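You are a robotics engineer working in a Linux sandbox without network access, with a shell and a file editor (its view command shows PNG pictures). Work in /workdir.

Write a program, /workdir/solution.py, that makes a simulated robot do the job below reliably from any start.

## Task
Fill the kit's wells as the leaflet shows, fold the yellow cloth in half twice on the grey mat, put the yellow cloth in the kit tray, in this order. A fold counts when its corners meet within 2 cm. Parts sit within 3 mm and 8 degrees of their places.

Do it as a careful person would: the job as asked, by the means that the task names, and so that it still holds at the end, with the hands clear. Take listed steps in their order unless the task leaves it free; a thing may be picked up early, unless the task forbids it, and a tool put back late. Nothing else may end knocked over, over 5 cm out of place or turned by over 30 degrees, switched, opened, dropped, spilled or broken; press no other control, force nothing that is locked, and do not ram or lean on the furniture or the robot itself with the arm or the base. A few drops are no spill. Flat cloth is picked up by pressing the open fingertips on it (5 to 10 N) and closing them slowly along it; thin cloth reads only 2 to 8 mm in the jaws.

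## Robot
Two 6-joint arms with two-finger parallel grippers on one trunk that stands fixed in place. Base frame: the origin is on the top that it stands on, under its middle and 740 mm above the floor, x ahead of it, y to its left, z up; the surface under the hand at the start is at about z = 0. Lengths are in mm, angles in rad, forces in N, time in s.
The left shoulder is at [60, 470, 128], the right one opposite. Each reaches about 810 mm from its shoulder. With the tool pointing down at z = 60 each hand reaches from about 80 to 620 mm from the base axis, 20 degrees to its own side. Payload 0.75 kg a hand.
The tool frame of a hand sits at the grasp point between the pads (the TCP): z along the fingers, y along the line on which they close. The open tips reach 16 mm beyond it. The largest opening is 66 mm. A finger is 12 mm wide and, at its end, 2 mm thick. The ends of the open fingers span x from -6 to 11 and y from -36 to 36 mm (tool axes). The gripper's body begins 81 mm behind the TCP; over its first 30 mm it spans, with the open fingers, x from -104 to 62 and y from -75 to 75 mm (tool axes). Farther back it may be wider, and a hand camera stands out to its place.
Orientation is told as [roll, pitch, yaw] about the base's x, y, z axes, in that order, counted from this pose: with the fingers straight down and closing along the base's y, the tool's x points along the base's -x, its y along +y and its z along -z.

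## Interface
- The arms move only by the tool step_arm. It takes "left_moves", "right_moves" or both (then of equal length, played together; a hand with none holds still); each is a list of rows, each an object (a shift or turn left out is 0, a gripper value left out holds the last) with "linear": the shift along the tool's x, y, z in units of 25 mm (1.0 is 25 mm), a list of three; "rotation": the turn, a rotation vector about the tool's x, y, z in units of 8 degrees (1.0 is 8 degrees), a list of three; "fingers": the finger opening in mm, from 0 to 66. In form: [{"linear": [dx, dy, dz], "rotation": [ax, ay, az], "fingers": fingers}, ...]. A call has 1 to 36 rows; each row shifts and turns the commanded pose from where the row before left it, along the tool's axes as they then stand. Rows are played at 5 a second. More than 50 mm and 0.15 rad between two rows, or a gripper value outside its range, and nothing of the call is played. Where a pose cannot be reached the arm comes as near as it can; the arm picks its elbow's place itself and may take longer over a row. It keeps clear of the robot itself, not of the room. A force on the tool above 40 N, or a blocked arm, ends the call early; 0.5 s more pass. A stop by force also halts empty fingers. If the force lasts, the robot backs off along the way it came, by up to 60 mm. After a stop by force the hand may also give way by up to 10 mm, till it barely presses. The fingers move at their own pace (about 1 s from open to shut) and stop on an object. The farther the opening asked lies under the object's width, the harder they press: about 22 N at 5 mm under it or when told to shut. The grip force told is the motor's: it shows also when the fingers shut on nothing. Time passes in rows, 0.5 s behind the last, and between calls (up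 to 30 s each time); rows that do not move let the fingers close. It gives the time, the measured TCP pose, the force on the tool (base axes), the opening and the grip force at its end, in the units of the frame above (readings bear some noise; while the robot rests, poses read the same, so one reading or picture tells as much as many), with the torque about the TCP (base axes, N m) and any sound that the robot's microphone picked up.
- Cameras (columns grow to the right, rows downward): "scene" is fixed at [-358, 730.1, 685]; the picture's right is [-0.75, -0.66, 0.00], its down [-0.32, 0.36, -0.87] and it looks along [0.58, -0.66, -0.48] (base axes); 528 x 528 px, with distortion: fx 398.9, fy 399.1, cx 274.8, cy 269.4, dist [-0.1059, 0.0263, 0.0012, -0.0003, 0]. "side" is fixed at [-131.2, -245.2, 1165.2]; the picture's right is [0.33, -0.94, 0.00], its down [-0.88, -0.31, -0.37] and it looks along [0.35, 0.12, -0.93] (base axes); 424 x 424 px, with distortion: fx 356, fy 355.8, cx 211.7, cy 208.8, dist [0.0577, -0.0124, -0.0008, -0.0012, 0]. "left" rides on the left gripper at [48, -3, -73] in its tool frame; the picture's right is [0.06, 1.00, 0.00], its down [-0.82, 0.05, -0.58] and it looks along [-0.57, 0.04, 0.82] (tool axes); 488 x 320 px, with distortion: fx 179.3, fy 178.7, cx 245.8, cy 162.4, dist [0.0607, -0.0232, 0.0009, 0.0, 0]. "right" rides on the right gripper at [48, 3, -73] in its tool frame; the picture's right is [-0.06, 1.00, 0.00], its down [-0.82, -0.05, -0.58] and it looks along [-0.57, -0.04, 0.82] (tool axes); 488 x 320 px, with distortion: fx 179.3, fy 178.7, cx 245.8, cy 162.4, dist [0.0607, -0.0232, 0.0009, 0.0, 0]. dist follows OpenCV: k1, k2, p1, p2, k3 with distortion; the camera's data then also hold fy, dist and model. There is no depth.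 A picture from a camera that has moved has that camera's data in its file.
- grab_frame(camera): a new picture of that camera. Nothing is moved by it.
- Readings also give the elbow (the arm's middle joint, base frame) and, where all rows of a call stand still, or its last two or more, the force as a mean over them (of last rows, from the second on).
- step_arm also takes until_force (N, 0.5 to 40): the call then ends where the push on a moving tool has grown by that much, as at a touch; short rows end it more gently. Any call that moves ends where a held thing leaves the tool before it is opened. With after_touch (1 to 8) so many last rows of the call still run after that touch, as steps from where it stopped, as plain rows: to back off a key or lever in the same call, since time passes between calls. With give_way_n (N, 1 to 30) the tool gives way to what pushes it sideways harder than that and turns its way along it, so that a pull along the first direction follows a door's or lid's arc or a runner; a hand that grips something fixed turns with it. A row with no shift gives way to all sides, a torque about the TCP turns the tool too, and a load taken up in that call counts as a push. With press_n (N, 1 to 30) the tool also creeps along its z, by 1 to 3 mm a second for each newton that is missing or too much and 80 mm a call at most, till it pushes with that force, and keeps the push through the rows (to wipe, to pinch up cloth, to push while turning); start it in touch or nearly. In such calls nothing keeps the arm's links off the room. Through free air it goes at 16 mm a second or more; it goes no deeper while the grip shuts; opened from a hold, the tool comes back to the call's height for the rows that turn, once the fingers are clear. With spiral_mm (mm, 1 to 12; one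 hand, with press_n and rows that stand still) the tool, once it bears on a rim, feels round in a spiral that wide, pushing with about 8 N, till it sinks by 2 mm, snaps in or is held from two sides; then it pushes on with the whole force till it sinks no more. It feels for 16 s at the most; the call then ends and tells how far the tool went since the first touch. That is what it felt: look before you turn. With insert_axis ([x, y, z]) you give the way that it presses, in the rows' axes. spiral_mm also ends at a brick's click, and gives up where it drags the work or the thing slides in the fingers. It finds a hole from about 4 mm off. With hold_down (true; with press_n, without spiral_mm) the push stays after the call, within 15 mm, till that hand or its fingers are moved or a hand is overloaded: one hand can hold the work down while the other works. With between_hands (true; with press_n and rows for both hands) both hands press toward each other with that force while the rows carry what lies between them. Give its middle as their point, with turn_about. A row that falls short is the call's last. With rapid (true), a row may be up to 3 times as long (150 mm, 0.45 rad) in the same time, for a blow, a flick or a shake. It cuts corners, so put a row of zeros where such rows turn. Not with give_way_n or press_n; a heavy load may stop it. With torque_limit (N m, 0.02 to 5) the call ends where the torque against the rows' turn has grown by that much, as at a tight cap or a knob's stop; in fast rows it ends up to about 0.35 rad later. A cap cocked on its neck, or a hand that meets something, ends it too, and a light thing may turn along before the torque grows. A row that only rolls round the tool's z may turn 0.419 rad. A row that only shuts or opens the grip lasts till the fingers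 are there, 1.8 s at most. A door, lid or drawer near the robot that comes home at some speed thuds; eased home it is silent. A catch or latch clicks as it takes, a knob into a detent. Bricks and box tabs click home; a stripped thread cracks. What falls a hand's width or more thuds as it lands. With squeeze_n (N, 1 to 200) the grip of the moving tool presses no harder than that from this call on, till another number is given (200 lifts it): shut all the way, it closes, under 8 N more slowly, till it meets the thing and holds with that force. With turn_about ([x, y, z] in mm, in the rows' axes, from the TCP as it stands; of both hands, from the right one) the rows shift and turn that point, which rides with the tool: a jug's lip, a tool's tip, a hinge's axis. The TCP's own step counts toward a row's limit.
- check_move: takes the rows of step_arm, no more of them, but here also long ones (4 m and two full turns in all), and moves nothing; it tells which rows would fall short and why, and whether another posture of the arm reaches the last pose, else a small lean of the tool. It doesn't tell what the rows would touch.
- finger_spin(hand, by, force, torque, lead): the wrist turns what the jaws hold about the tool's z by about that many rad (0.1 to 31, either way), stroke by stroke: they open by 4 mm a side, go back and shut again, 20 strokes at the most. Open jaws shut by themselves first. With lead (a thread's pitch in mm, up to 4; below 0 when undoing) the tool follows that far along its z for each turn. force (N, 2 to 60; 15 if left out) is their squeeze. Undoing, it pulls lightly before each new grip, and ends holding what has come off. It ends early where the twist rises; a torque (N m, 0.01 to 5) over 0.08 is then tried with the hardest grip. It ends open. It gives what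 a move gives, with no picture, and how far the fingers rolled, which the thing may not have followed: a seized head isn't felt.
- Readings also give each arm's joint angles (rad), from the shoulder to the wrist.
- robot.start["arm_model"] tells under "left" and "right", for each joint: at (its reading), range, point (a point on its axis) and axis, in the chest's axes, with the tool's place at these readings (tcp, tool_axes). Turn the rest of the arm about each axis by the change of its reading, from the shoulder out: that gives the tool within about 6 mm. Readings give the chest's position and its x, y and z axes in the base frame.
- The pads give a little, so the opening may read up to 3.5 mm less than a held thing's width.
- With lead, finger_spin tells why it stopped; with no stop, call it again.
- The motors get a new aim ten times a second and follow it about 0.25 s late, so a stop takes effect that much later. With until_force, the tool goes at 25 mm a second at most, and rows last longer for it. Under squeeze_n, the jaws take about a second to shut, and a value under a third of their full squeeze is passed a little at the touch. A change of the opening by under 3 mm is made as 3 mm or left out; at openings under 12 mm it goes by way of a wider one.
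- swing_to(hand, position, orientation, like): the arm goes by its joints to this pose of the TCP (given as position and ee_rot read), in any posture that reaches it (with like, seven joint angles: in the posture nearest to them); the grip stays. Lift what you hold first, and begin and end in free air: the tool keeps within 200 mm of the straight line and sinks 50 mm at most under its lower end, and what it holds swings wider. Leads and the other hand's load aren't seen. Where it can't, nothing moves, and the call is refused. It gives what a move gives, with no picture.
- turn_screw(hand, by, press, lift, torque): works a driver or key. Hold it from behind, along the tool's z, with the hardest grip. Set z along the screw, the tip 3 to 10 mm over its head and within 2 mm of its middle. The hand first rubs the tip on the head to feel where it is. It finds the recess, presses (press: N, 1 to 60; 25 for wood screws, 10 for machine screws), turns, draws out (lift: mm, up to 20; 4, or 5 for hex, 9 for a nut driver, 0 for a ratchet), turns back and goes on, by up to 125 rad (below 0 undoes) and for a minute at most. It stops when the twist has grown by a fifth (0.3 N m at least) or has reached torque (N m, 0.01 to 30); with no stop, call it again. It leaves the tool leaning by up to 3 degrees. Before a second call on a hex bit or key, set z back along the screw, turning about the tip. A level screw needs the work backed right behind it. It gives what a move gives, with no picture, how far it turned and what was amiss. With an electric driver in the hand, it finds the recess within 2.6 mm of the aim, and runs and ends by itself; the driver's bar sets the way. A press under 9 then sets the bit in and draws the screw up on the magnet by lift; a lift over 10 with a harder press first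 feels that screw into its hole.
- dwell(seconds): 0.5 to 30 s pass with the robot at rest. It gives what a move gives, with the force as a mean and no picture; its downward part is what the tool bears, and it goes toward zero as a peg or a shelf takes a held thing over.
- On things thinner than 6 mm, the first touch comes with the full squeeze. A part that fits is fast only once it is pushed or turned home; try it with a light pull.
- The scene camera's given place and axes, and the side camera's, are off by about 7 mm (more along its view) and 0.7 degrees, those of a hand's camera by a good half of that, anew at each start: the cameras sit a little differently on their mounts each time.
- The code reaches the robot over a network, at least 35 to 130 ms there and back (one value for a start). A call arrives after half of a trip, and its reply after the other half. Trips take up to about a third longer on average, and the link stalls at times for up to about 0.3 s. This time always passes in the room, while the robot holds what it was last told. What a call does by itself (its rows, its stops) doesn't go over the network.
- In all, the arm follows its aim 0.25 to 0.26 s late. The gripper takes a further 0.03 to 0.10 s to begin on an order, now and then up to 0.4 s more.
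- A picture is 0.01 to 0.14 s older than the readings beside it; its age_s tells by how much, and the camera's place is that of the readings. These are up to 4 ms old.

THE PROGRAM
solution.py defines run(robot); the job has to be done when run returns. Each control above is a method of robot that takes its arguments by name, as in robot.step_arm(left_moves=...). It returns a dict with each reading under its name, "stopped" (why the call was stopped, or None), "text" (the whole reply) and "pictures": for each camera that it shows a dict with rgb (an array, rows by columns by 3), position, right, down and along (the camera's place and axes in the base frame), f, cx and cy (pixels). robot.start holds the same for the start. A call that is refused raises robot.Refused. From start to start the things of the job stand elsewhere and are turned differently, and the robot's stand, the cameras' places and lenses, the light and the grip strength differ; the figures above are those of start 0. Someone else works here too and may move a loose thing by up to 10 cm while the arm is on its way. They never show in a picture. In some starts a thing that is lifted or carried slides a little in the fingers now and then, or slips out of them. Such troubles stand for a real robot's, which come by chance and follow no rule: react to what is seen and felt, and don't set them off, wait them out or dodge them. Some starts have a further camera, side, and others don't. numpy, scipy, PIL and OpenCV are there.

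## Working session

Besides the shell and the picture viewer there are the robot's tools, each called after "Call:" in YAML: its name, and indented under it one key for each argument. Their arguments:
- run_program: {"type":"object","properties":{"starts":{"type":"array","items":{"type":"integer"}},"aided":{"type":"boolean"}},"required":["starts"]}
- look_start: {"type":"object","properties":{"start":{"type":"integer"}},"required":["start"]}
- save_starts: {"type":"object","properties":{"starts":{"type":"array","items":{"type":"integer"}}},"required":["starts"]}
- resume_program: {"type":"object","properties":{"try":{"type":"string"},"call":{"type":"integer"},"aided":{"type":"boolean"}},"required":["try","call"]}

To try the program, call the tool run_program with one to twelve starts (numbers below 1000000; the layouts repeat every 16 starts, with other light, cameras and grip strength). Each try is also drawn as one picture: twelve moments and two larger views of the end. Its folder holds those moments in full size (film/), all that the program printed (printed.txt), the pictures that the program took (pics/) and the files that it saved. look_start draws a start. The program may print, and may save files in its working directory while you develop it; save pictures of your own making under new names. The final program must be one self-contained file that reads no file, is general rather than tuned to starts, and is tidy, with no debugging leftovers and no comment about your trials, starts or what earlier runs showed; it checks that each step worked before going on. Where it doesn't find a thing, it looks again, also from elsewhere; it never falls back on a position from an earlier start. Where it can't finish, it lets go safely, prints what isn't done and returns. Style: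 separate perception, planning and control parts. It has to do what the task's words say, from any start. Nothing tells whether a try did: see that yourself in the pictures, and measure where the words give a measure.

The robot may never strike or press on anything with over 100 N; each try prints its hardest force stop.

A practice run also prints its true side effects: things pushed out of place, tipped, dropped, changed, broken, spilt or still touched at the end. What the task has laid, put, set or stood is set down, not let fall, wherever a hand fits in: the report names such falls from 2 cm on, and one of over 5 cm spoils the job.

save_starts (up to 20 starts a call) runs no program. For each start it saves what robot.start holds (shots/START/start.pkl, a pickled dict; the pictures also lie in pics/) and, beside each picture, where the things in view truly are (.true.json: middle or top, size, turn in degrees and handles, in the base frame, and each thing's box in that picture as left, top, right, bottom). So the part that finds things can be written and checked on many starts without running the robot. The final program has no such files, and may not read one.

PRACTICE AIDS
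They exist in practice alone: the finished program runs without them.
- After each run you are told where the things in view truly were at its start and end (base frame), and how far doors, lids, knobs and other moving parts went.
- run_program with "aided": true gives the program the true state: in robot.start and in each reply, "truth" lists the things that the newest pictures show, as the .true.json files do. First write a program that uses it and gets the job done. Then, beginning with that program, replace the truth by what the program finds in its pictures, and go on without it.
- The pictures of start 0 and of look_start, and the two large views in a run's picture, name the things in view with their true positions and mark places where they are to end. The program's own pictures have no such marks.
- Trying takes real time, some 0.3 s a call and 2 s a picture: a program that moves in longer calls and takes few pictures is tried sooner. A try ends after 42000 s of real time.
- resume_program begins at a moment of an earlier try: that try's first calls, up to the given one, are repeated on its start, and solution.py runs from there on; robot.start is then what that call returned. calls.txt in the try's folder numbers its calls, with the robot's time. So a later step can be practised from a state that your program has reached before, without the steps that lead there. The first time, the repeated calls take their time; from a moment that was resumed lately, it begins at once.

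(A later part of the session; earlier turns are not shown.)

```bash
cd /workdir && cat src/55_cloth_plans.py
```

```text
# ======================================================================================
# Planning: sweeps with the cloth
# ======================================================================================

# How a hand may lean: about the line on which its fingers close, and toward the inner finger.
LEVEL_LEANS = grid([0, -7, 7, -14, 14, -21, 21, -28, 28], [0]) * DEG
FREE_LEANS = np.r_[grid([0, -7, 7, -14, 14, -21, 21, -28, 28, -38, 38, -50, 50], [0]), grid([0, -14, 14, -28, 28, -42, 42], [-18, 18]),
                   grid([0, -20, 20, -38, 38], [-38, 38])] * DEG
HOVER = 90.0
RELEASE_GAP, DRAW_OFF, PACKET_DRAW = 13.0, 24.0, 0.0
IMPOSSIBLE = -500


@dataclass
class Stop:
    """A place that the fingertips pass and the way from them in which the inner finger lies.

    The hand may turn from that way by play.  If it is to be level, both fingertips are equally high.
    """
    point: np.ndarray
    inner: np.ndarray
    play: float = 0.0
    level: bool = False


@dataclass
class Sweep:
    """The tool poses of one hand from its pinch to its release; side is that of the inner finger along the tool's y."""
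    poses: list
    surfaces: list
    side: int
    gap: float
    merit: float


def rate(room, ease=1.0):
    """What it costs to have this little room round an arm, and this little ease in its joints."""
    return room - 16 + 30 * np.minimum(ease - 0.3, 0) - 1e3 * ((room < 2) | (ease < 0.04))


class Choices:
    """All ways in which a hand can stand at each of its stops, and how good they are by room and reach."""

    def __init__(self, arm, scene, stops, gap, side):
        self.side, self.gap, self.stages = side, gap, []
        for stop in stops:
            body = tips = hand_points(gap if stop is stops[0] else 8)
            if stop is stops[-1] and self.stages:
                body = np.r_[body, hand_points(RELEASE_GAP + 5)[::2] - side * DRAW_OFF * Y]
            leans = FREE_LEANS if self.stages and not stop.level else LEVEL_LEANS
            stances = np.array([(*lean, turn) for lean in leans for turn in {0, -stop.play, stop.play}])
            yaw = bearing(side * stop.inner) - np.pi / 2
            poses = [tool_pose(stop.point, yaw + turn, pitch, -side * toward) * Pose(-TIP) for pitch, toward, turn in stances]
            poses = [pose.shifted(max(0.1 - pose(tips)[:, 2].min(), 0) * Z) for pose in poses]
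            joints = np.array([arm.joints(pose) for pose in poses])
            ease = np.array([arm.margin(q) for q in joints])
            kept = np.flatnonzero(ease >= min(0.04, ease.max()))
            poses, surfaces = [poses[index] for index in kept], np.float32([arm.surfaces(q, body) for q in joints[kept]])
            merit = rate(self.room(scene, surfaces), ease[kept]) - 5 * norm(stances[kept] * [1, 1.5, 3])
            if not self.stages:
                above = [arm.joints(pose.shifted(HOVER * Z)) for pose in poses]
                merit += rate(self.room(scene, np.array([arm.surfaces(q, body) for q in above])), np.array([arm.margin(q) for q in above])) / 2
                merit -= 20 * stances[kept, 0] ** 2
            good = np.argsort(-merit)[:40]
            self.stages.append(([poses[index] for index in good], joints[kept][good], surfaces[good], merit[good], stances[kept, 0][good]))

    @staticmethod
    def room(scene, surfaces):
        return room_for(scene, np.maximum(surfaces[:, 0], [-np.inf, -np.inf, 0]))

    def best(self, stiffness, others=None):
        """The best sweep, if twisting the cloth costs stiffness and the other arm has these surfaces at the stops."""
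        totals, trails, last = np.zeros(1), [[]], None
        for index, (_, joints, surfaces, merit, pitches) in enumerate(self.stages):
            if others is not None:
                merit = merit + rate(room_beside(others[index], surfaces))
            table = totals[:, None] + merit
            if last is not None:
                steps = abs(last[0][:, None] - joints)[..., 3:].max(-1)
                table = table - 6 * steps - 1e3 * (steps > 2.6) - stiffness * abs(last[1][:, None] - pitches)
            totals, trails, last = table.max(0), [trails[before] + [choice] for choice, before in enumerate(table.argmax(0))], (joints, pitches)
        chosen = list(zip(self.stages, trails[totals.argmax()]))
        return Sweep([stage[0][choice] for stage, choice in chosen], [stage[2][choice] for stage, choice in chosen],
                     self.side, self.gap, totals.max())


def merit_of(sweeps):
    return sum(sweep.merit for sweep in sweeps.values())


def best_sweeps(arms, scene, stops, gap, stiffness):
    """The best way to take one hand, or both together, through their stops, leaning as room and reach need."""
    choices = {name: [Choices(arms[name], scene, own, gap, side) for side in (1, -1)] for name, own in stops.items()}

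    def best(name, others=None):
        return max((choice.best(stiffness, others) for choice in choices[name]), key=lambda sweep: sweep.merit)

    alone = {name: best(name) for name in stops}
    if len(stops) == 1 or merit_of(alone) < IMPOSSIBLE:
        return alone
    plans = []
    for first, second in itertools.permutations(stops):
        plan = {first: best(first, [[stop.point + np.outer(np.arange(0, 240, 20), Z)] * 2 for stop in stops[second]])}
        for name, other in ((second, first), (first, second), (second, first)):
            plan[name] = best(name, plan[other].surfaces)
        plans.append(plan)
    return max(plans, key=merit_of)


def is_clear_between(arms, scene, sweeps):
    """Whether there is room and reach on the legs from stop to stop too."""
    paths = joint_paths(arms, {name: sweep.poses for name, sweep in sweeps.items()}, 200)
    surfaces = {name: np.array([arms[name].surfaces(q, hand_points(8)) for q in path]) for name, path in paths.items()}
    if len(sweeps) == 2 and min(room_beside(*pair) for pair in zip(*surfaces.values())) <= 0:
        return False
    return all(Choices.room(scene, surfaces[name]).min() > 0 and min(map(arms[name].margin, path)) > -0.1 for name, path in paths.items())


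def plan_sweeps(arms, scene, stops, gap, stiffness=0.0):
    """The sweeps through the stops; None if there is no room or reach for them."""
    for part in ({name: own[:1] for name, own in stops.items()}, stops):
        sweeps = best_sweeps(arms, scene, part, gap, stiffness)
        if merit_of(sweeps) < IMPOSSIBLE:
            return None
    if not is_clear_between(arms, scene, sweeps):
        LOG("not clear between")
        return None
    return sweeps


# ======================================================================================
# Planning: what to do with the cloth
# ======================================================================================

SPREAD_GAP, FOLD_GAP, ARCH_GAP, STOW_GAP = 42, 44, 62, 38
ARCH_DRAW, ARCH_HEIGHTS = 45, {"right": 22, "left": 13}
# Where the folded edge is laid, the best place first, and the way there: x in that place's frame, z, and a swerve in degrees.
STRIP_PLACES = [placed(x, y, -37 * DEG) * Pose(50 * X) for x, y in ((210, 112), (212, 124), (198, 112), (200, 126), (225, 124))]
STRIP_WAY = [(-178, 155, 0), (-158, 129, 0), (-113, 117, 0), (-22, 26, 0), (0, 7, 0)]
PACKET_PLACES = [placed(x, y, yaw * DEG) for x, y, yaw in ((182, 58, -128), (190, 55, -135), (172, 72, -135), (195, 70, -128), (172, 58, -150))]
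PACKET_WAY = [(-190, 155, -20), (-170, 129, -20), (-133, 116, 0), (-48, 25, 0), (-30, 11, 0), (0, 9, 0)]
BEHIND_FOLD = -57 * X


@dataclass
class Move:
    """Something to do with the cloth: the hands' sweeps, where its middle will lie then, and how hard the fingertips press at first."""
    kind: str
    sweeps: dict
    middle: np.ndarray
    force: float

    @property
    def is_drag(self):
        """Whether the cloth is only drawn over the table, from one stop to another."""
        return all(len(sweep.poses) == 2 for sweep in self.sweeps.values())

    @property
    def summit(self):
        """The number of the highest stop, at which the cloth is left a moment to come to rest."""
        return int(np.argmax([pose(TIP)[2] for pose in next(iter(self.sweeps.values())).poses]))


def turning(start, end, share):
    return heading(bearing(start) + share * wrap(bearing(end) - bearing(start)))


def line_across(start, end):
    """A frame midway between two points with its y toward the second, and half their distance."""
    return placed(*(start + end)[:2] / 2, bearing(np.cross(end - start, Z))), norm(end - start) / 2


def middle_line(outline, way):
    """The same for the line that halves the cloth across this way."""
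    tips = outline.quad(way)
    return line_across(*(tips[[0, 3]] + tips[[1, 2]]) / 2)


def gate_of(scene):
    """A frame in the gap between the mast and the nearest part in its well, with its x on the way into the tray's bay."""
    part = min(PARTS, key=lambda part: norm(scene.tray(part.well.p)))
    well = at_height(scene.tray(part.well.p), 0)
    return line_across(ROBOT_FOOTPRINTS[0][2] * unit(well), well - part.radius * unit(well))[0]


def edge_options(outline, creased):
    """Pairs of corners to lift the cloth by, anticlockwise, those first that are likeliest to be the ends of one of its edges.

    Each comes with whether that is sure, which it isn't near the creased places.
    """
    corners, options = outline.corners(), []
    merits = {corner: corner.merit * all(norm((corner.tip - place)[:2]) > 70 for place in creased) for corner in corners}
    for first, second in itertools.permutations(corners, 2):
        edge, way = outline.edge(first, second), unit(second.tip - first.tip)
        if len(edge) <= len(outline.points) / 2 and 225 < norm(second.tip - first.tip) < 345:
            passed = max([c.merit for c in corners if 0 < (c.place - first.place) % len(outline.points) < len(edge) + 30], default=0)
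            bow = abs(np.cross(edge - first.tip, way)[:, 2]).max()
            straight, whole = np.exp(-(bow / 30) ** 2), np.exp(-((norm(np.diff(edge, axis=0)).sum() - CLOTH_SIDE) / 30) ** 2)
            sure = min(merits[first], merits[second]) > 0.45 + 0.2 * way[1] and bow < 24 and whole > 0.5
            options.append((merits[first] + merits[second] + straight + whole - 0.5 * passed + sure * (3 - way[1] / 2), first, second, sure))
    return [option[1:] for option in sorted(options, key=lambda option: -option[0])]


def spread_stops(pinches, place):
    """Stops that lift the cloth till it hangs from both hands, and lay it out along a frame's x, with the held edge tucked in at its origin."""
    way = np.sign(place.R[0, 0])
    ends = np.array([pinches[name].point for name in ("right", "left")])
    across, half, stops = unit(ends[1] - ends[0]), norm(ends[1] - ends[0]) / 2, {}
    inner = np.sign(pinches["left"].inner @ np.cross(across, Z)) * way * place.R[:, 0]
    path = [(-268, 300), (-258, 240), (-215, 218), (-113, 105), (-40, 25), (0, 6)]
    for name, side in (("right", -1), ("left", 1)):
        pinch = pinches[name]
        halfway = (ends.mean(0) + place(path[0][0] * X)) / 2 + side * (half - 3) * turning(across, way * place.R[:, 1], 0.5)
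        stops[name] = [pinch, Stop(pinch.point - side * 3 * across + 70 * Z, pinch.inner, 20 * DEG),
                       Stop(halfway + 220 * Z, turning(pinch.inner, inner, 0.5), 20 * DEG)]
        stops[name] += [Stop(place([x, way * side * half, z]), inner) for x, z in path]
    return stops


def folding_stops(line, spots, place, way):
    """Stops that pinch the cloth at spots along a frame's y, lift it till its halves hang together, and lay it down by a way to a place.

    Its free end brushes the table in passing and so trails flat, and the rest comes down drawn tight.
    With a swerve the left hand starts farther back, turned by that angle about the right one, and so brushes longer.
    """
    stops = {}
    for name, y in spots.items():
        slack = y - np.sign(y)
        stops[name] = [Stop(line(y * Y), -line.R[:, 0]), Stop(line([0, slack, 153]), -line.R[:, 0])]
        for x, z, swerve in way:
            frame = place * placed(x, spots["right"], swerve * DEG)
            stops[name].append(Stop(frame([0, slack - spots["right"], z]), -frame.R[:, 0], level=z < 30))
    return stops


def in_a_row(made, kind):
    return len(list(itertools.takewhile(lambda move: move.startswith(kind), made[::-1])))


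class ClothPlanner:
    """Gives the moves for which there is room and reach, the best first."""

    def __init__(self, arms, scene):
        self.arms, self.scene = arms, scene
        far_edge = grid([132], np.linspace(-170, 170, 12), [5])
        squares = [placed(x, 165, 0) for x in range(255, 210, -5)]
        self.square = next((square for square in squares if room_for(scene, square(far_edge)) > 10), squares[-1])

    def next_moves(self, outline, folds, made, left_at):
        """Moves that bring the job on from so many folds; made lists the kinds of move so far, and left_at is where the fingers last let go."""
        if folds:
            yield from self.second_folds(outline) if folds == 1 else self.stows(outline)
            yield from self.shifts(outline, (STRIP_PLACES, PACKET_PLACES)[folds - 1][0](BEHIND_FOLD))
            yield from self.hangs(outline, left_at[-1])
        else:
            if outline.has_folds(0, np.clip(1.5 * (len(made) - 7), 0, 12)):
                yield from self.first_folds(outline)
            yield from self.opening_moves(outline, made, left_at)

    def opening_moves(self, outline, made, left_at):
        pulled, slid, share = in_a_row(made, "pull"), in_a_row(made, "slide"), outline.area / CLOTH_SIDE ** 2
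        if made == ["misfold"] or (share < 0.5 and pulled >= 4) or (share < 0.3 and in_a_row(made, "hang") == 1):
            yield from self.hangs(outline, left_at[-1])
        if (in_a_row(made, "spread") and share > 0.75) or (0 < slid < 3 and share < 0.95):
            way = 1 if made[-1].endswith("near") else -1
            for sign in (1, -1):
                yield from itertools.islice(self.unrollings(outline, sign * way), 1)
        pulls = self.pulls(outline, left_at[-1] if pulled else np.inf)
        if len(made) < 2 or (share > 0.9 and pulled < 4):
            yield from itertools.islice(pulls, 1)
        for first, second, sure in edge_options(outline, [] if pulled or slid else left_at)[:5] if share > 0.4 else []:
            if sure or pulled >= 5:
                yield from itertools.islice(self.spreads(outline, first, second), 1)
        yield from pulls

    def moves(self, kind, stops, middle, gap, force, stiffness=20):
        """The move through these stops, or none if it can't be made."""
        sweeps = plan_sweeps(self.arms, self.scene, stops, gap, stiffness)
        return [Move(kind, sweeps, middle, force)] if sweeps else []

    def drags(self, kind, point, shift, middle):
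        """Moves that draw a point of the cloth along under the shut fingertips of either hand."""
        for name, yaw in itertools.product(self.arms, np.array([0, 90, 45, -45]) * DEG):
            yield from self.moves(kind, {name: [Stop(place, heading(yaw), level=True) for place in (point, point + shift)]}, middle, 0, 6)

    def lies_free(self, points, margin):
        """Whether these points are on the mat and clear of all things."""
        return room_for(self.scene, points + margin * Z) > margin and (abs(self.scene.mat.inverse()(points)[:, :2]) <= MAT_HALF[:2] + 1).all()

    def pull_options(self, outline, last):
        """Corners and shifts to draw them outward by, those first that take up most slack and leave the cloth nearest to its place."""
        corners, options = outline.outer_corners(), []
        for index, corner in enumerate(corners):
            others = np.roll([other.tip for other in corners], -index, 0)[1:]
            spans, full = norm(corner.tip - others), (CLOTH_SIDE - 4) * np.sqrt([1, 2, 1])
            ways = unit(np.linspace(unit(corner.tip - others[0]), unit(corner.tip - others[2]), 9))
            for shift in (ways[:, None] * np.arange(30, 340, 15)[:, None]).reshape(-1, 3):
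                goal = corner.tip + shift
                drawn = norm(goal - others)
                tips = np.r_[[goal], goal + np.minimum(drawn, full)[:, None] * unit(others - goal)]
                taken_up = np.minimum(drawn - spans, np.maximum(np.minimum(4 * (full - spans - 6), 1.2 * (full - spans) + 30), 0))
                merit = taken_up @ [1, 0.5, 1] * (0.6 + 0.4 * corner.merit) * (0.4 if norm(corner.tip - last) < 60 else 1)
                (x, y, _), middle = self.square.inverse()([goal, tips.mean(0)])
                merit -= norm(middle * [1, 0.6, 0]) ** 2 / 60 + (abs(x) - 0.75 * abs(y)) ** 2 / 80 + 0.05 * norm(shift)
                if x < 146 and y < 222:
                    options.append((merit, corner, shift, tips))
        for _, corner, shift, tips in sorted(options, key=lambda option: -option[0]):
            trail = np.r_[np.linspace(tips, np.roll(tips, 1, 0), 12).reshape(-1, 3), np.linspace(corner.tip, tips[0], 12)]
            if room_for(self.scene, trail + 6 * Z) > 6 and self.lies_free(tips[:1], 6):
                yield corner, shift

    def pulls(self, outline, last):
        """Moves that draw a corner outward over the table."""
        for corner, shift in itertools.islice(self.pull_options(outline, last), 0, 90, 3):
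            point = outline.foothold(corner.tip, corner.inward, 12)
            if point is not None:
                LOG("PULL", corner.tip, shift, WHICH(corner), round(norm(point - corner.tip)))
                yield from itertools.islice(self.drags("pull", point, shift, self.square(-20 * X)), 1)

    def shifts(self, outline, goal):
        """Moves that draw the folded cloth to a goal by its leading edge."""
        shift = goal - outline.centre
        lead = outline.points[(unit(outline.points - outline.centre) @ shift).argmax()]
        return self.drags("shift", lead - 25 * unit(shift), shift, goal) if norm(shift) > 25 else []

    def spreads(self, outline, first, second):
        """Moves that lift the cloth by a pair of corners and lay it out, away from the robot or toward it."""
        inner = np.cross(Z, unit(second.tip - first.tip))
        points = [outline.foothold(corner.tip, inner, SPREAD_GAP) for corner in (first, second)]
        if any(point is None for point in points) or norm(points[0] - points[1]) < 190:
            return
        options = [("spread away", ("right", "left"), placed(103, 0, 0))]
        options += [("spread near", ("left", "right"), placed(x, y, np.pi)) for x, y in ((-155, 40), (-145, 30), (-130, 30), (-120, 10))]
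        for kind, names, place in options:
            pinches, place = {name: Stop(point, inner) for name, point in zip(names, points)}, self.square * place
            if unit(pinches["left"].point - pinches["right"].point)[1] > -0.2:
                LOG("SPREAD", kind, place.p, [(c.tip[:2], WHICH(c)) for c in (first, second)])
                yield from self.moves(kind, spread_stops(pinches, place), place(-130 * X), SPREAD_GAP, 5, stiffness=0)

    def unrollings(self, outline, way):
        """Moves that draw the spread cloth away (way 1) or near (-1), so that a tuck in the trailing edge rolls out."""
        edge, _ = line_across(*outline.quad(way * X)[1:3])
        for shift in grid([65, 50], [0, 20, -20, 40, -40, 60, -60], [0]) @ edge.R.T:
            if self.lies_free(outline.points[::10] + shift, 4):
                stops = [Stop(edge(-25 * X) + step, edge.R[:, 1]) for step in (0, shift)]
                yield from self.moves("slide away" if way > 0 else "slide near", {"left": stops}, outline.centre + shift, 60, 6)

    def hangs(self, outline, fold):
        """Moves that lift the top layer by a corner far from a fold till all folds fall open, and lay the cloth out again."""
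        corners = sorted(outline.corners(), key=lambda corner: -norm(corner.tip - fold) - 40 * corner.merit)
        for corner, (x, y, yaw) in itertools.product(corners, ((110, 125, 47), (80, 140, 58), (-95, 110, 125))):
            point, place = outline.foothold(corner.tip, corner.inward, SPREAD_GAP), self.square * placed(x, y, yaw * DEG)
            if point is not None:
                LOG("HANG", corner.tip, WHICH(corner), yaw)
                stops = [Stop(point, corner.inward, 15 * DEG), Stop(point + 90 * Z, corner.inward, 20 * DEG)]
                stops += [Stop(place([x, 0, z]), -place.R[:, 0], play * DEG) for x, z, play in ((-270, 340, 40), (-200, 240, 20), (25, 35, 0), (-5, 6, 0))]
                yield from self.moves("hang", {"left": stops}, place(-170 * X), SPREAD_GAP, 2, stiffness=0)

    def first_folds(self, outline):
        """Moves that pinch the flat cloth at both ends of its middle line, and lay it down as a strip."""
        line, half = middle_line(outline, X)
        for place in STRIP_PLACES:
            stops = folding_stops(line, {"right": 20 - half, "left": half - 20}, place, STRIP_WAY)
            yield from self.moves("first fold", stops, place(BEHIND_FOLD), FOLD_GAP, 8)

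    def second_folds(self, outline):
        """Moves that pinch both layers of the strip at the ends of its middle line, and lay it down as a packet that faces the gate."""
        tips = outline.quad(X)
        along = max(tips[1] - tips[0], tips[3] - tips[0], key=norm)
        line, half = middle_line(outline, along * np.sign(along @ gate_of(self.scene).R[:, 0]))
        for place in PACKET_PLACES:
            stops = folding_stops(line * Pose(ARCH_DRAW * Y), {"right": half - 14, "left": 18 - half}, place, PACKET_WAY)
            for name, (first, *_) in stops.items():
                stops[name][:1] = [Stop(first.point + shift, first.inner, level=True) for shift in (-ARCH_DRAW * line.R[:, 1], ARCH_HEIGHTS[name] * Z)]
            yield from self.moves("second fold", stops, place(BEHIND_FOLD), FOLD_GAP, 8)

    def stows(self, outline):
        """Moves that take the packet by its raised fold and draw it low over the rim into the tray's bay, so that it never hangs."""
        gate, tray = gate_of(self.scene), self.scene.tray
        tips = outline.quad(gate.R[:, 0])
        back, edge = (tips[0] + tips[3]) / 2, line_across(*tips[1:3])[0]
        way = [Stop(gate([x, 0, z]), -gate.R[:, 0]) for x, z in ((-25, 53), (40, 58))]
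        way += [Stop(tray(point), tray.R @ heading(turn * DEG), level=point[2] < 40) for point, turn in
                (((-42, 55, 58), 75), ((-38, -10, 48), 90), ((-34, -42, 30), 90), ((-32, -62, TRAY_FLOOR + 10), 90))]
        for deeper, height, force in ((0, 5.5, 0), (8, 0, 7), (8, 0, 9)):
            point = edge([edge.inverse()(back)[0] + 124 + (STOW_GAP - deeper) / 2, 0, height])
            stops = [Stop(point, -edge.R[:, 0]), Stop(point + edge.R @ [5, 0, 25], -edge.R[:, 0])] + way
            yield from self.moves("stow", {"right": stops}, at_height(tray(-32 * X), 0), STOW_GAP + deeper, force)


def cloth_lookouts(arm, spot, spread):
    """Tool poses from which a hand's camera sees the table round a spot, strip by strip, from as nearly above as it can."""
    toward = np.sign(arm.shoulder[1])
    poses = []
    for x, y in np.array([(-0.45, 0.95), (0.45, 0.3), (-0.45, -0.3), (0.45, -0.95)]) * [spread, toward * spread]:
        target = at_height(spot, 0) + [x, y, 0]
        options = (gaze(arm, target + [0, toward * 70, height] + back * unit((arm.shoulder - target) * [1, 1, 0]), target, -toward * 90 * DEG)
                   for back in (0, 40, -40, 80, -80, 120, 170, 230, 300) for height in (330, 290))
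        poses += itertools.islice((pose for pose in options if arm.margin(arm.joints(pose)) > 0.06), 1)
    return poses


def gaze(arm, eye, spot, yaw):
    """A tool pose with the camera at eye that has a spot in the part of its picture that the fingers leave free."""
    level = tool_pose([0, 0, 0], yaw).R
    sight, wanted = level @ unit([-0.25, 0, 1]), unit(spot - eye)
    R = rotation(unit(np.cross(sight, wanted)) * np.arccos(sight @ wanted)) @ level
    return Pose(eye - R @ arm.mount.p, R)
```

```bash
cd /workdir && cat src/65_grips.py src/84_cloth.py src/80_job.py
```

```text
class Grips:
    """The hands as they drag, pinch, carry and release the cloth."""

    def __init__(self, driver, scene):
        self.driver, self.scene, self.hands = driver, scene, driver.hands

    def park(self, name):
        """Takes a hand out of the other's way; that one gives way first if it has to."""
        try:
            if norm(self.hands[name].goal.p - PARKS[name].p) > 30:
                self.driver.swing(self.scene, name, PARKS[name], FULL_GAP)
        except Hindered:
            for each in (OTHER[name], name):
                self.driver.swing(self.scene, each, PARKS[each], FULL_GAP)

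    def approach(self, sweeps):
        """Brings the hands above their first stops."""
        if "right" not in sweeps:
            self.park("right")
        elif norm((self.hands["left"].goal.p - sweeps["right"].poses[0].p)[:2]) < 300:
            self.park("left")
        for name in sorted(sweeps, reverse=True):
            self.driver.swing(self.scene, name, sweeps[name].poses[0].shifted(HOVER * Z), sweeps[name].gap)

    def hover(self, sweeps, height):
        goals = {name: sweep.poses[0].shifted(height * Z) for name, sweep in sweeps.items()}
        if any(norm(self.hands[name].goal.p - goal.p) > 1 for name, goal in goals.items()) and self.driver.move(goals, speed=120):
            raise Hindered("a hand met something")

    def set_down(self, sweeps, tolerance, force):
        """Presses the fingertips on the cloth with a force; with none, they just stand at their height."""
        above = {name: sweep.poses[0].shifted(12 * Z) for name, sweep in sweeps.items()}
        self.hover(sweeps, 32)
        for name in sweeps:
            self.hands[name].accept()
        if self.driver.move(above, speed=50):
            raise Hindered("a hand met something")
        self.driver.settle(above, tolerance=tolerance, tries=4, upright=0 if force else 1)
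        self.driver.move({name: sweep.poses[0] for name, sweep in sweeps.items()}, speed=25)
        LOG("touch", *[f"{name[0]} {(sweep.poses[0].inverse()(self.hands[name].pose(TIP)) - TIP) * [1, -sweep.side, -1]}" for name, sweep in sweeps.items()])
        if force:
            self.driver.press(sweeps, force)

    def drag(self, move):
        """Draws the cloth along under the fingertips."""
        self.set_down(move.sweeps, 3.0, move.force)
        self.driver.move({name: sweep.poses[1] for name, sweep in move.sweeps.items()}, speed=60)
        self.driver.relax()
        self.lift(move.sweeps)

    def lay(self, move):
        """Grasps the cloth, takes it through the stops and lets go."""
        if move.kind == "second fold":
            self.pinch_in_turn(move.sweeps, move.force)
        elif move.kind == "stow":
            self.clasp(move.sweeps, move.force)
        else:
            self.pinch(move.sweeps, move.force)
        SNAP(move.kind + " pinch")
        self.carry(move.sweeps, slice(1, move.summit + 1))
        SNAP(move.kind + " hang")
        self.carry(move.sweeps, slice(move.summit + 1, None))
        self.driver.settle({name: sweep.poses[-1] for name, sweep in move.sweeps.items()}, tolerance=1.5, tries=2, upright=1)
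        SNAP(move.kind + " land")
        self.let_go(move.sweeps, PACKET_DRAW if move.kind == "second fold" else DRAW_OFF)

    def pinch(self, sweeps, force):
        """Presses the open fingertips on the cloth and shuts them along it."""
        self.set_down(sweeps, 1.0, force)
        self.driver.shut_slowly(sweeps)
        self.check_hold(sweeps)

    def pinch_in_turn(self, sweeps, force):
        """Pinches the closed edge and draws it on, so that the table's drag arches both layers up to the open edge, and shuts on them there."""
        right, left = sweeps["right"], sweeps["left"]
        self.hover(sweeps, 45)
        self.pinch({"right": right}, force)
        raised = right.poses[0].shifted(ARCH_HEIGHTS["right"] * Z)
        self.driver.move({"right": [raised, right.poses[1]], "left": [self.hands["left"].goal, left.poses[1].shifted(40 * Z)]}, 40, {"left": ARCH_GAP})
        SNAP("tent")
        self.driver.move({"left": left.poses[1]}, speed=50)
        self.driver.settle({"left": left.poses[1]}, tolerance=1.5, tries=2, upright=1)
        SNAP("tent down")
        self.driver.shut_slowly(["left"])
        self.check_hold(sweeps)

    def clasp(self, sweeps, force):
        """Shuts the outer finger on a fold that lies before the inner one."""
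        self.set_down(sweeps, 1.2, force)
        self.driver.slide_fingers({name: sweep.side for name, sweep in sweeps.items()}, 0)
        self.check_hold(sweeps)

    def check_hold(self, names):
        self.driver.relax()
        LOG("pinched", *[f"{name[0]} {round(self.hands[name].force[2])}N gap {self.hands[name].gap}" for name in names])
        if min(self.hands[name].gap for name in names) < 0.7:
            raise Hindered("a hand has missed the cloth")

    def carry(self, sweeps, stops):
        """Takes the hands through some of their stops together, to the end even if the cloth slips from one."""
        routes = {name: sweep.poses[stops] for name, sweep in sweeps.items()}
        for _ in range(4):
            if not self.driver.move(routes, speed=105):
                return
            passed = min(np.argmin([norm(pose.p - self.hands[name].pose.p) for pose in route]) for name, route in routes.items())
            routes = {name: route[passed:] for name, route in routes.items()}

    def let_go(self, sweeps, draw):
        """Opens the hands a little and draws them on by some way, so that the pinched ridge leans or falls over as a fold."""
        self.driver.grip({name: self.hands[name].gap + RELEASE_GAP for name in sweeps})
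        self.driver.move({name: self.hands[name].goal.shifted(3 * Z - draw * sweep.side * unit(sweep.poses[-1].R[:, 1] * [1, 1, 0]))
                          for name, sweep in sweeps.items()}, speed=60)
        self.lift(sweeps)

    def give_up(self, sweeps):
        """Smooths out what the hands have pinched, and leaves them clear of it."""
        self.driver.relax()
        self.driver.slide_fingers(dict.fromkeys(sweeps, 0), max(sweep.gap for sweep in sweeps.values()) + 4)
        self.lift(sweeps)

    def lift(self, names):
        self.driver.move({name: self.hands[name].goal.shifted(70 * Z) for name in names}, speed=80)


# ======================================================================================
# The job: the cloth
# ======================================================================================

class Cloth:
    """Opens and folds the cloth and lays it in the tray, judging from its outline after each move what has to come next."""

    FOLDS_AFTER = {"hang": 0, "first fold": 1, "second fold": 2}
    MOST_MOVES = 45

    def __init__(self, driver, scene, outline):
        self.driver, self.scene, self.outline = driver, scene, outline
        self.grips, self.planner = Grips(driver, scene), ClothPlanner(driver.arms, scene)
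        self.folds, self.made, self.left_at = 0, [], []

    def fold_twice(self):
        self.look(self.outline.centre)
        self.work_till(lambda: self.folds == 2)

    def stow(self):
        self.work_till(lambda: self.outline.lies_in_bay(self.scene.tray))
        if self.folds < 2:
            raise Unfinished("the cloth lies in the tray, but its folds have shifted")

    def work_till(self, is_done):
        failures, shifted = 0, False
        for _ in range(self.MOST_MOVES):
            moves = list(itertools.islice(self.planner.next_moves(self.outline, self.folds, self.made, self.left_at), failures + 1))
            if not moves:
                raise Unfinished("the hands can't get at the cloth")
            move, spot = moves[-1], self.outline.centre
            LOG("MOVE", move.kind, round(merit_of(move.sweeps)), {n: (s.poses[0](TIP), np.round(s.poses[0].R[:, 2] * 100), np.round(s.poses[-1].R[:, 2] * 100)) for n, s in move.sweeps.items()})
            try:
                self.grips.approach(move.sweeps)
                shifted = not shifted and any(self.outline.has_moved(self.driver.look(name)) for name in move.sweeps)
                if not shifted:
                    self.make(move)
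                    failures, spot = 0, move.middle
            except Hindered as reason:
                LOG("HINDERED", reason)
                failures += 1
            self.look(spot)
            if self.folds and not self.outline.has_folds(self.folds):
                self.folds, self.made = 0, ["misfold"]
            if is_done():
                return
        raise Unfinished("the cloth doesn't come to lie as it should")

    def make(self, move):
        try:
            self.grips.drag(move) if move.is_drag else self.grips.lay(move)
        except Hindered:
            self.grips.give_up(move.sweeps)
            raise
        self.folds = self.FOLDS_AFTER.get(move.kind, self.folds)
        self.made.append(move.kind)
        self.left_at = [move.sweeps[name].poses[-1](TIP) for name in sorted(move.sweeps)]

    def look(self, spot):
        """Finds the cloth's outline round a spot; looks on where it goes out of sight, and elsewhere if it isn't there."""
        views, elsewhere, unsure = [], list(SEARCH_SPOTS), 0
        while unsure < 3:
            name = "right" if spot[1] < -100 else "left"
            self.grips.park(OTHER[name])
            for pose in cloth_lookouts(self.driver.arms[name], spot, (150, 90, 70)[self.folds]):
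                with contextlib.suppress(Hindered):
                    self.driver.swing(self.scene, name, pose, FULL_GAP)
                views.append(self.driver.look(name))
            self.outline = Outline(views, self.scene, spot, 400, 2)
            if self.outline.area < 0.05 * CLOTH_SIDE ** 2:
                if not elsewhere:
                    raise Unfinished("the cloth can't be found")
                spot, views = elsewhere.pop(), []
            elif self.outline.sure.mean() > 0.97:
                break
            else:
                spot, unsure = self.outline.points[~self.outline.sure].mean(0), unsure + 1
        LOOKED(self, len(views))


# ======================================================================================
# The job as a whole
# ======================================================================================

def run(robot):
    driver, undone = Driver(robot), ["fill the wells", "fold the cloth twice", "put the folded cloth in the tray"]
    try:
        scene, outline = survey(driver)
        kit, cloth = Kit(driver, scene), Cloth(driver, scene, outline)
        kit.fill()
        undone.pop(0)
        cloth.fold_twice()
        undone.pop(0)
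        kit.check_tray()
        cloth.stow()
        print("Done: the wells are filled, and the cloth is folded twice and lies in the tray.")
    except (Unfinished, robot.Refused) as reason:
        print(f"Not done: {', '.join(undone)}.  Reason: {reason}.")
        with contextlib.suppress(robot.Refused):
            driver.retire()


# ======================================================================================
# The job: getting to know the table
# ======================================================================================

# Poses from which the hands look the table over, high above all on it: x, y, z, yaw and pitch in degrees.
SURVEY = [{"left": (270, 300, 300, -30, 10), "right": (230, -270, 300, 0, 15)},
          {"left": (340, 330, 240, 10, 20), "right": (330, -400, 250, -10, 20)},
          {"left": (290, 260, 190, -50, -10), "right": (330, -330, 200, 55, 10)},
          {"left": (240, 230, 260, -90, 5), "right": (230, -290, 165, 90, 5)},
          {"left": (250, 240, 170, -150, 10), "right": (250, -170, 165, 115, 15)},
          {"left": (290, 200, 190, -115, -15), "right": (270, -100, 230, 60, 10)},
          {"left": (280, 70, 170, -95, -10), "right": (230, -230, 165, 30, 15)},
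          {"left": (170, 70, 200, -60, -5), "right": (190, -300, 190, -15, -15)}]


def look_over(driver, rise):
    """Takes both hands through the survey's poses, raised by rise; gives their views and sets their cameras' mounts by them."""
    for name, arm in driver.arms.items():
        arm.errors = np.zeros_like(arm.errors)
        driver.synchronise(name)
    driver.move({name: Pose(at_height(hand.pose.p - 30 * X, max(hand.pose.p[2], 280)), hand.pose.R) for name, hand in driver.hands.items()},
                gaps=dict.fromkeys(driver.hands, FULL_GAP))
    views, mounts = [], {name: [] for name in driver.hands}
    for stop in SURVEY:
        driver.move({name: tool_pose(spot[:3] + rise * Z, spot[3] * DEG, spot[4] * DEG) for name, spot in stop.items()}, rest=1)
        for name in stop:
            views.append(driver.look(name))
            mounts[name].append(driver.hands[name].read.inverse() * views[-1].read_pose)
    for name, arm in driver.arms.items():
        arm.mount = Pose(np.mean([m.p for m in mounts[name]], 0), Rotation.from_matrix([m.R for m in mounts[name]]).mean().as_matrix())
    for view in views:
        arm = driver.arms[view.hand]
        view.joints = arm.read_joints(view.read_pose * arm.mount.inverse())
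    return views


def survey(driver):
    """Finds the things on the table and calibrates the arms on them; gives the scene and a rough outline of the cloth."""
    for rise in (0, 25, 50):
        views = look_over(driver, rise)
        scene = calibrate(driver.arms, views)
        if scene:
            found = {part: search_part(views, part, scene) for part in PARTS}
            LOG("parts", [pose and pose.p for pose in found.values()])
            scene.parts = {part: pose for part, pose in found.items() if pose}
            return scene, Outline(views, scene, scene.mat.p, 500, 4)
    raise Unfinished("the mat and the tray can't be made out")
```

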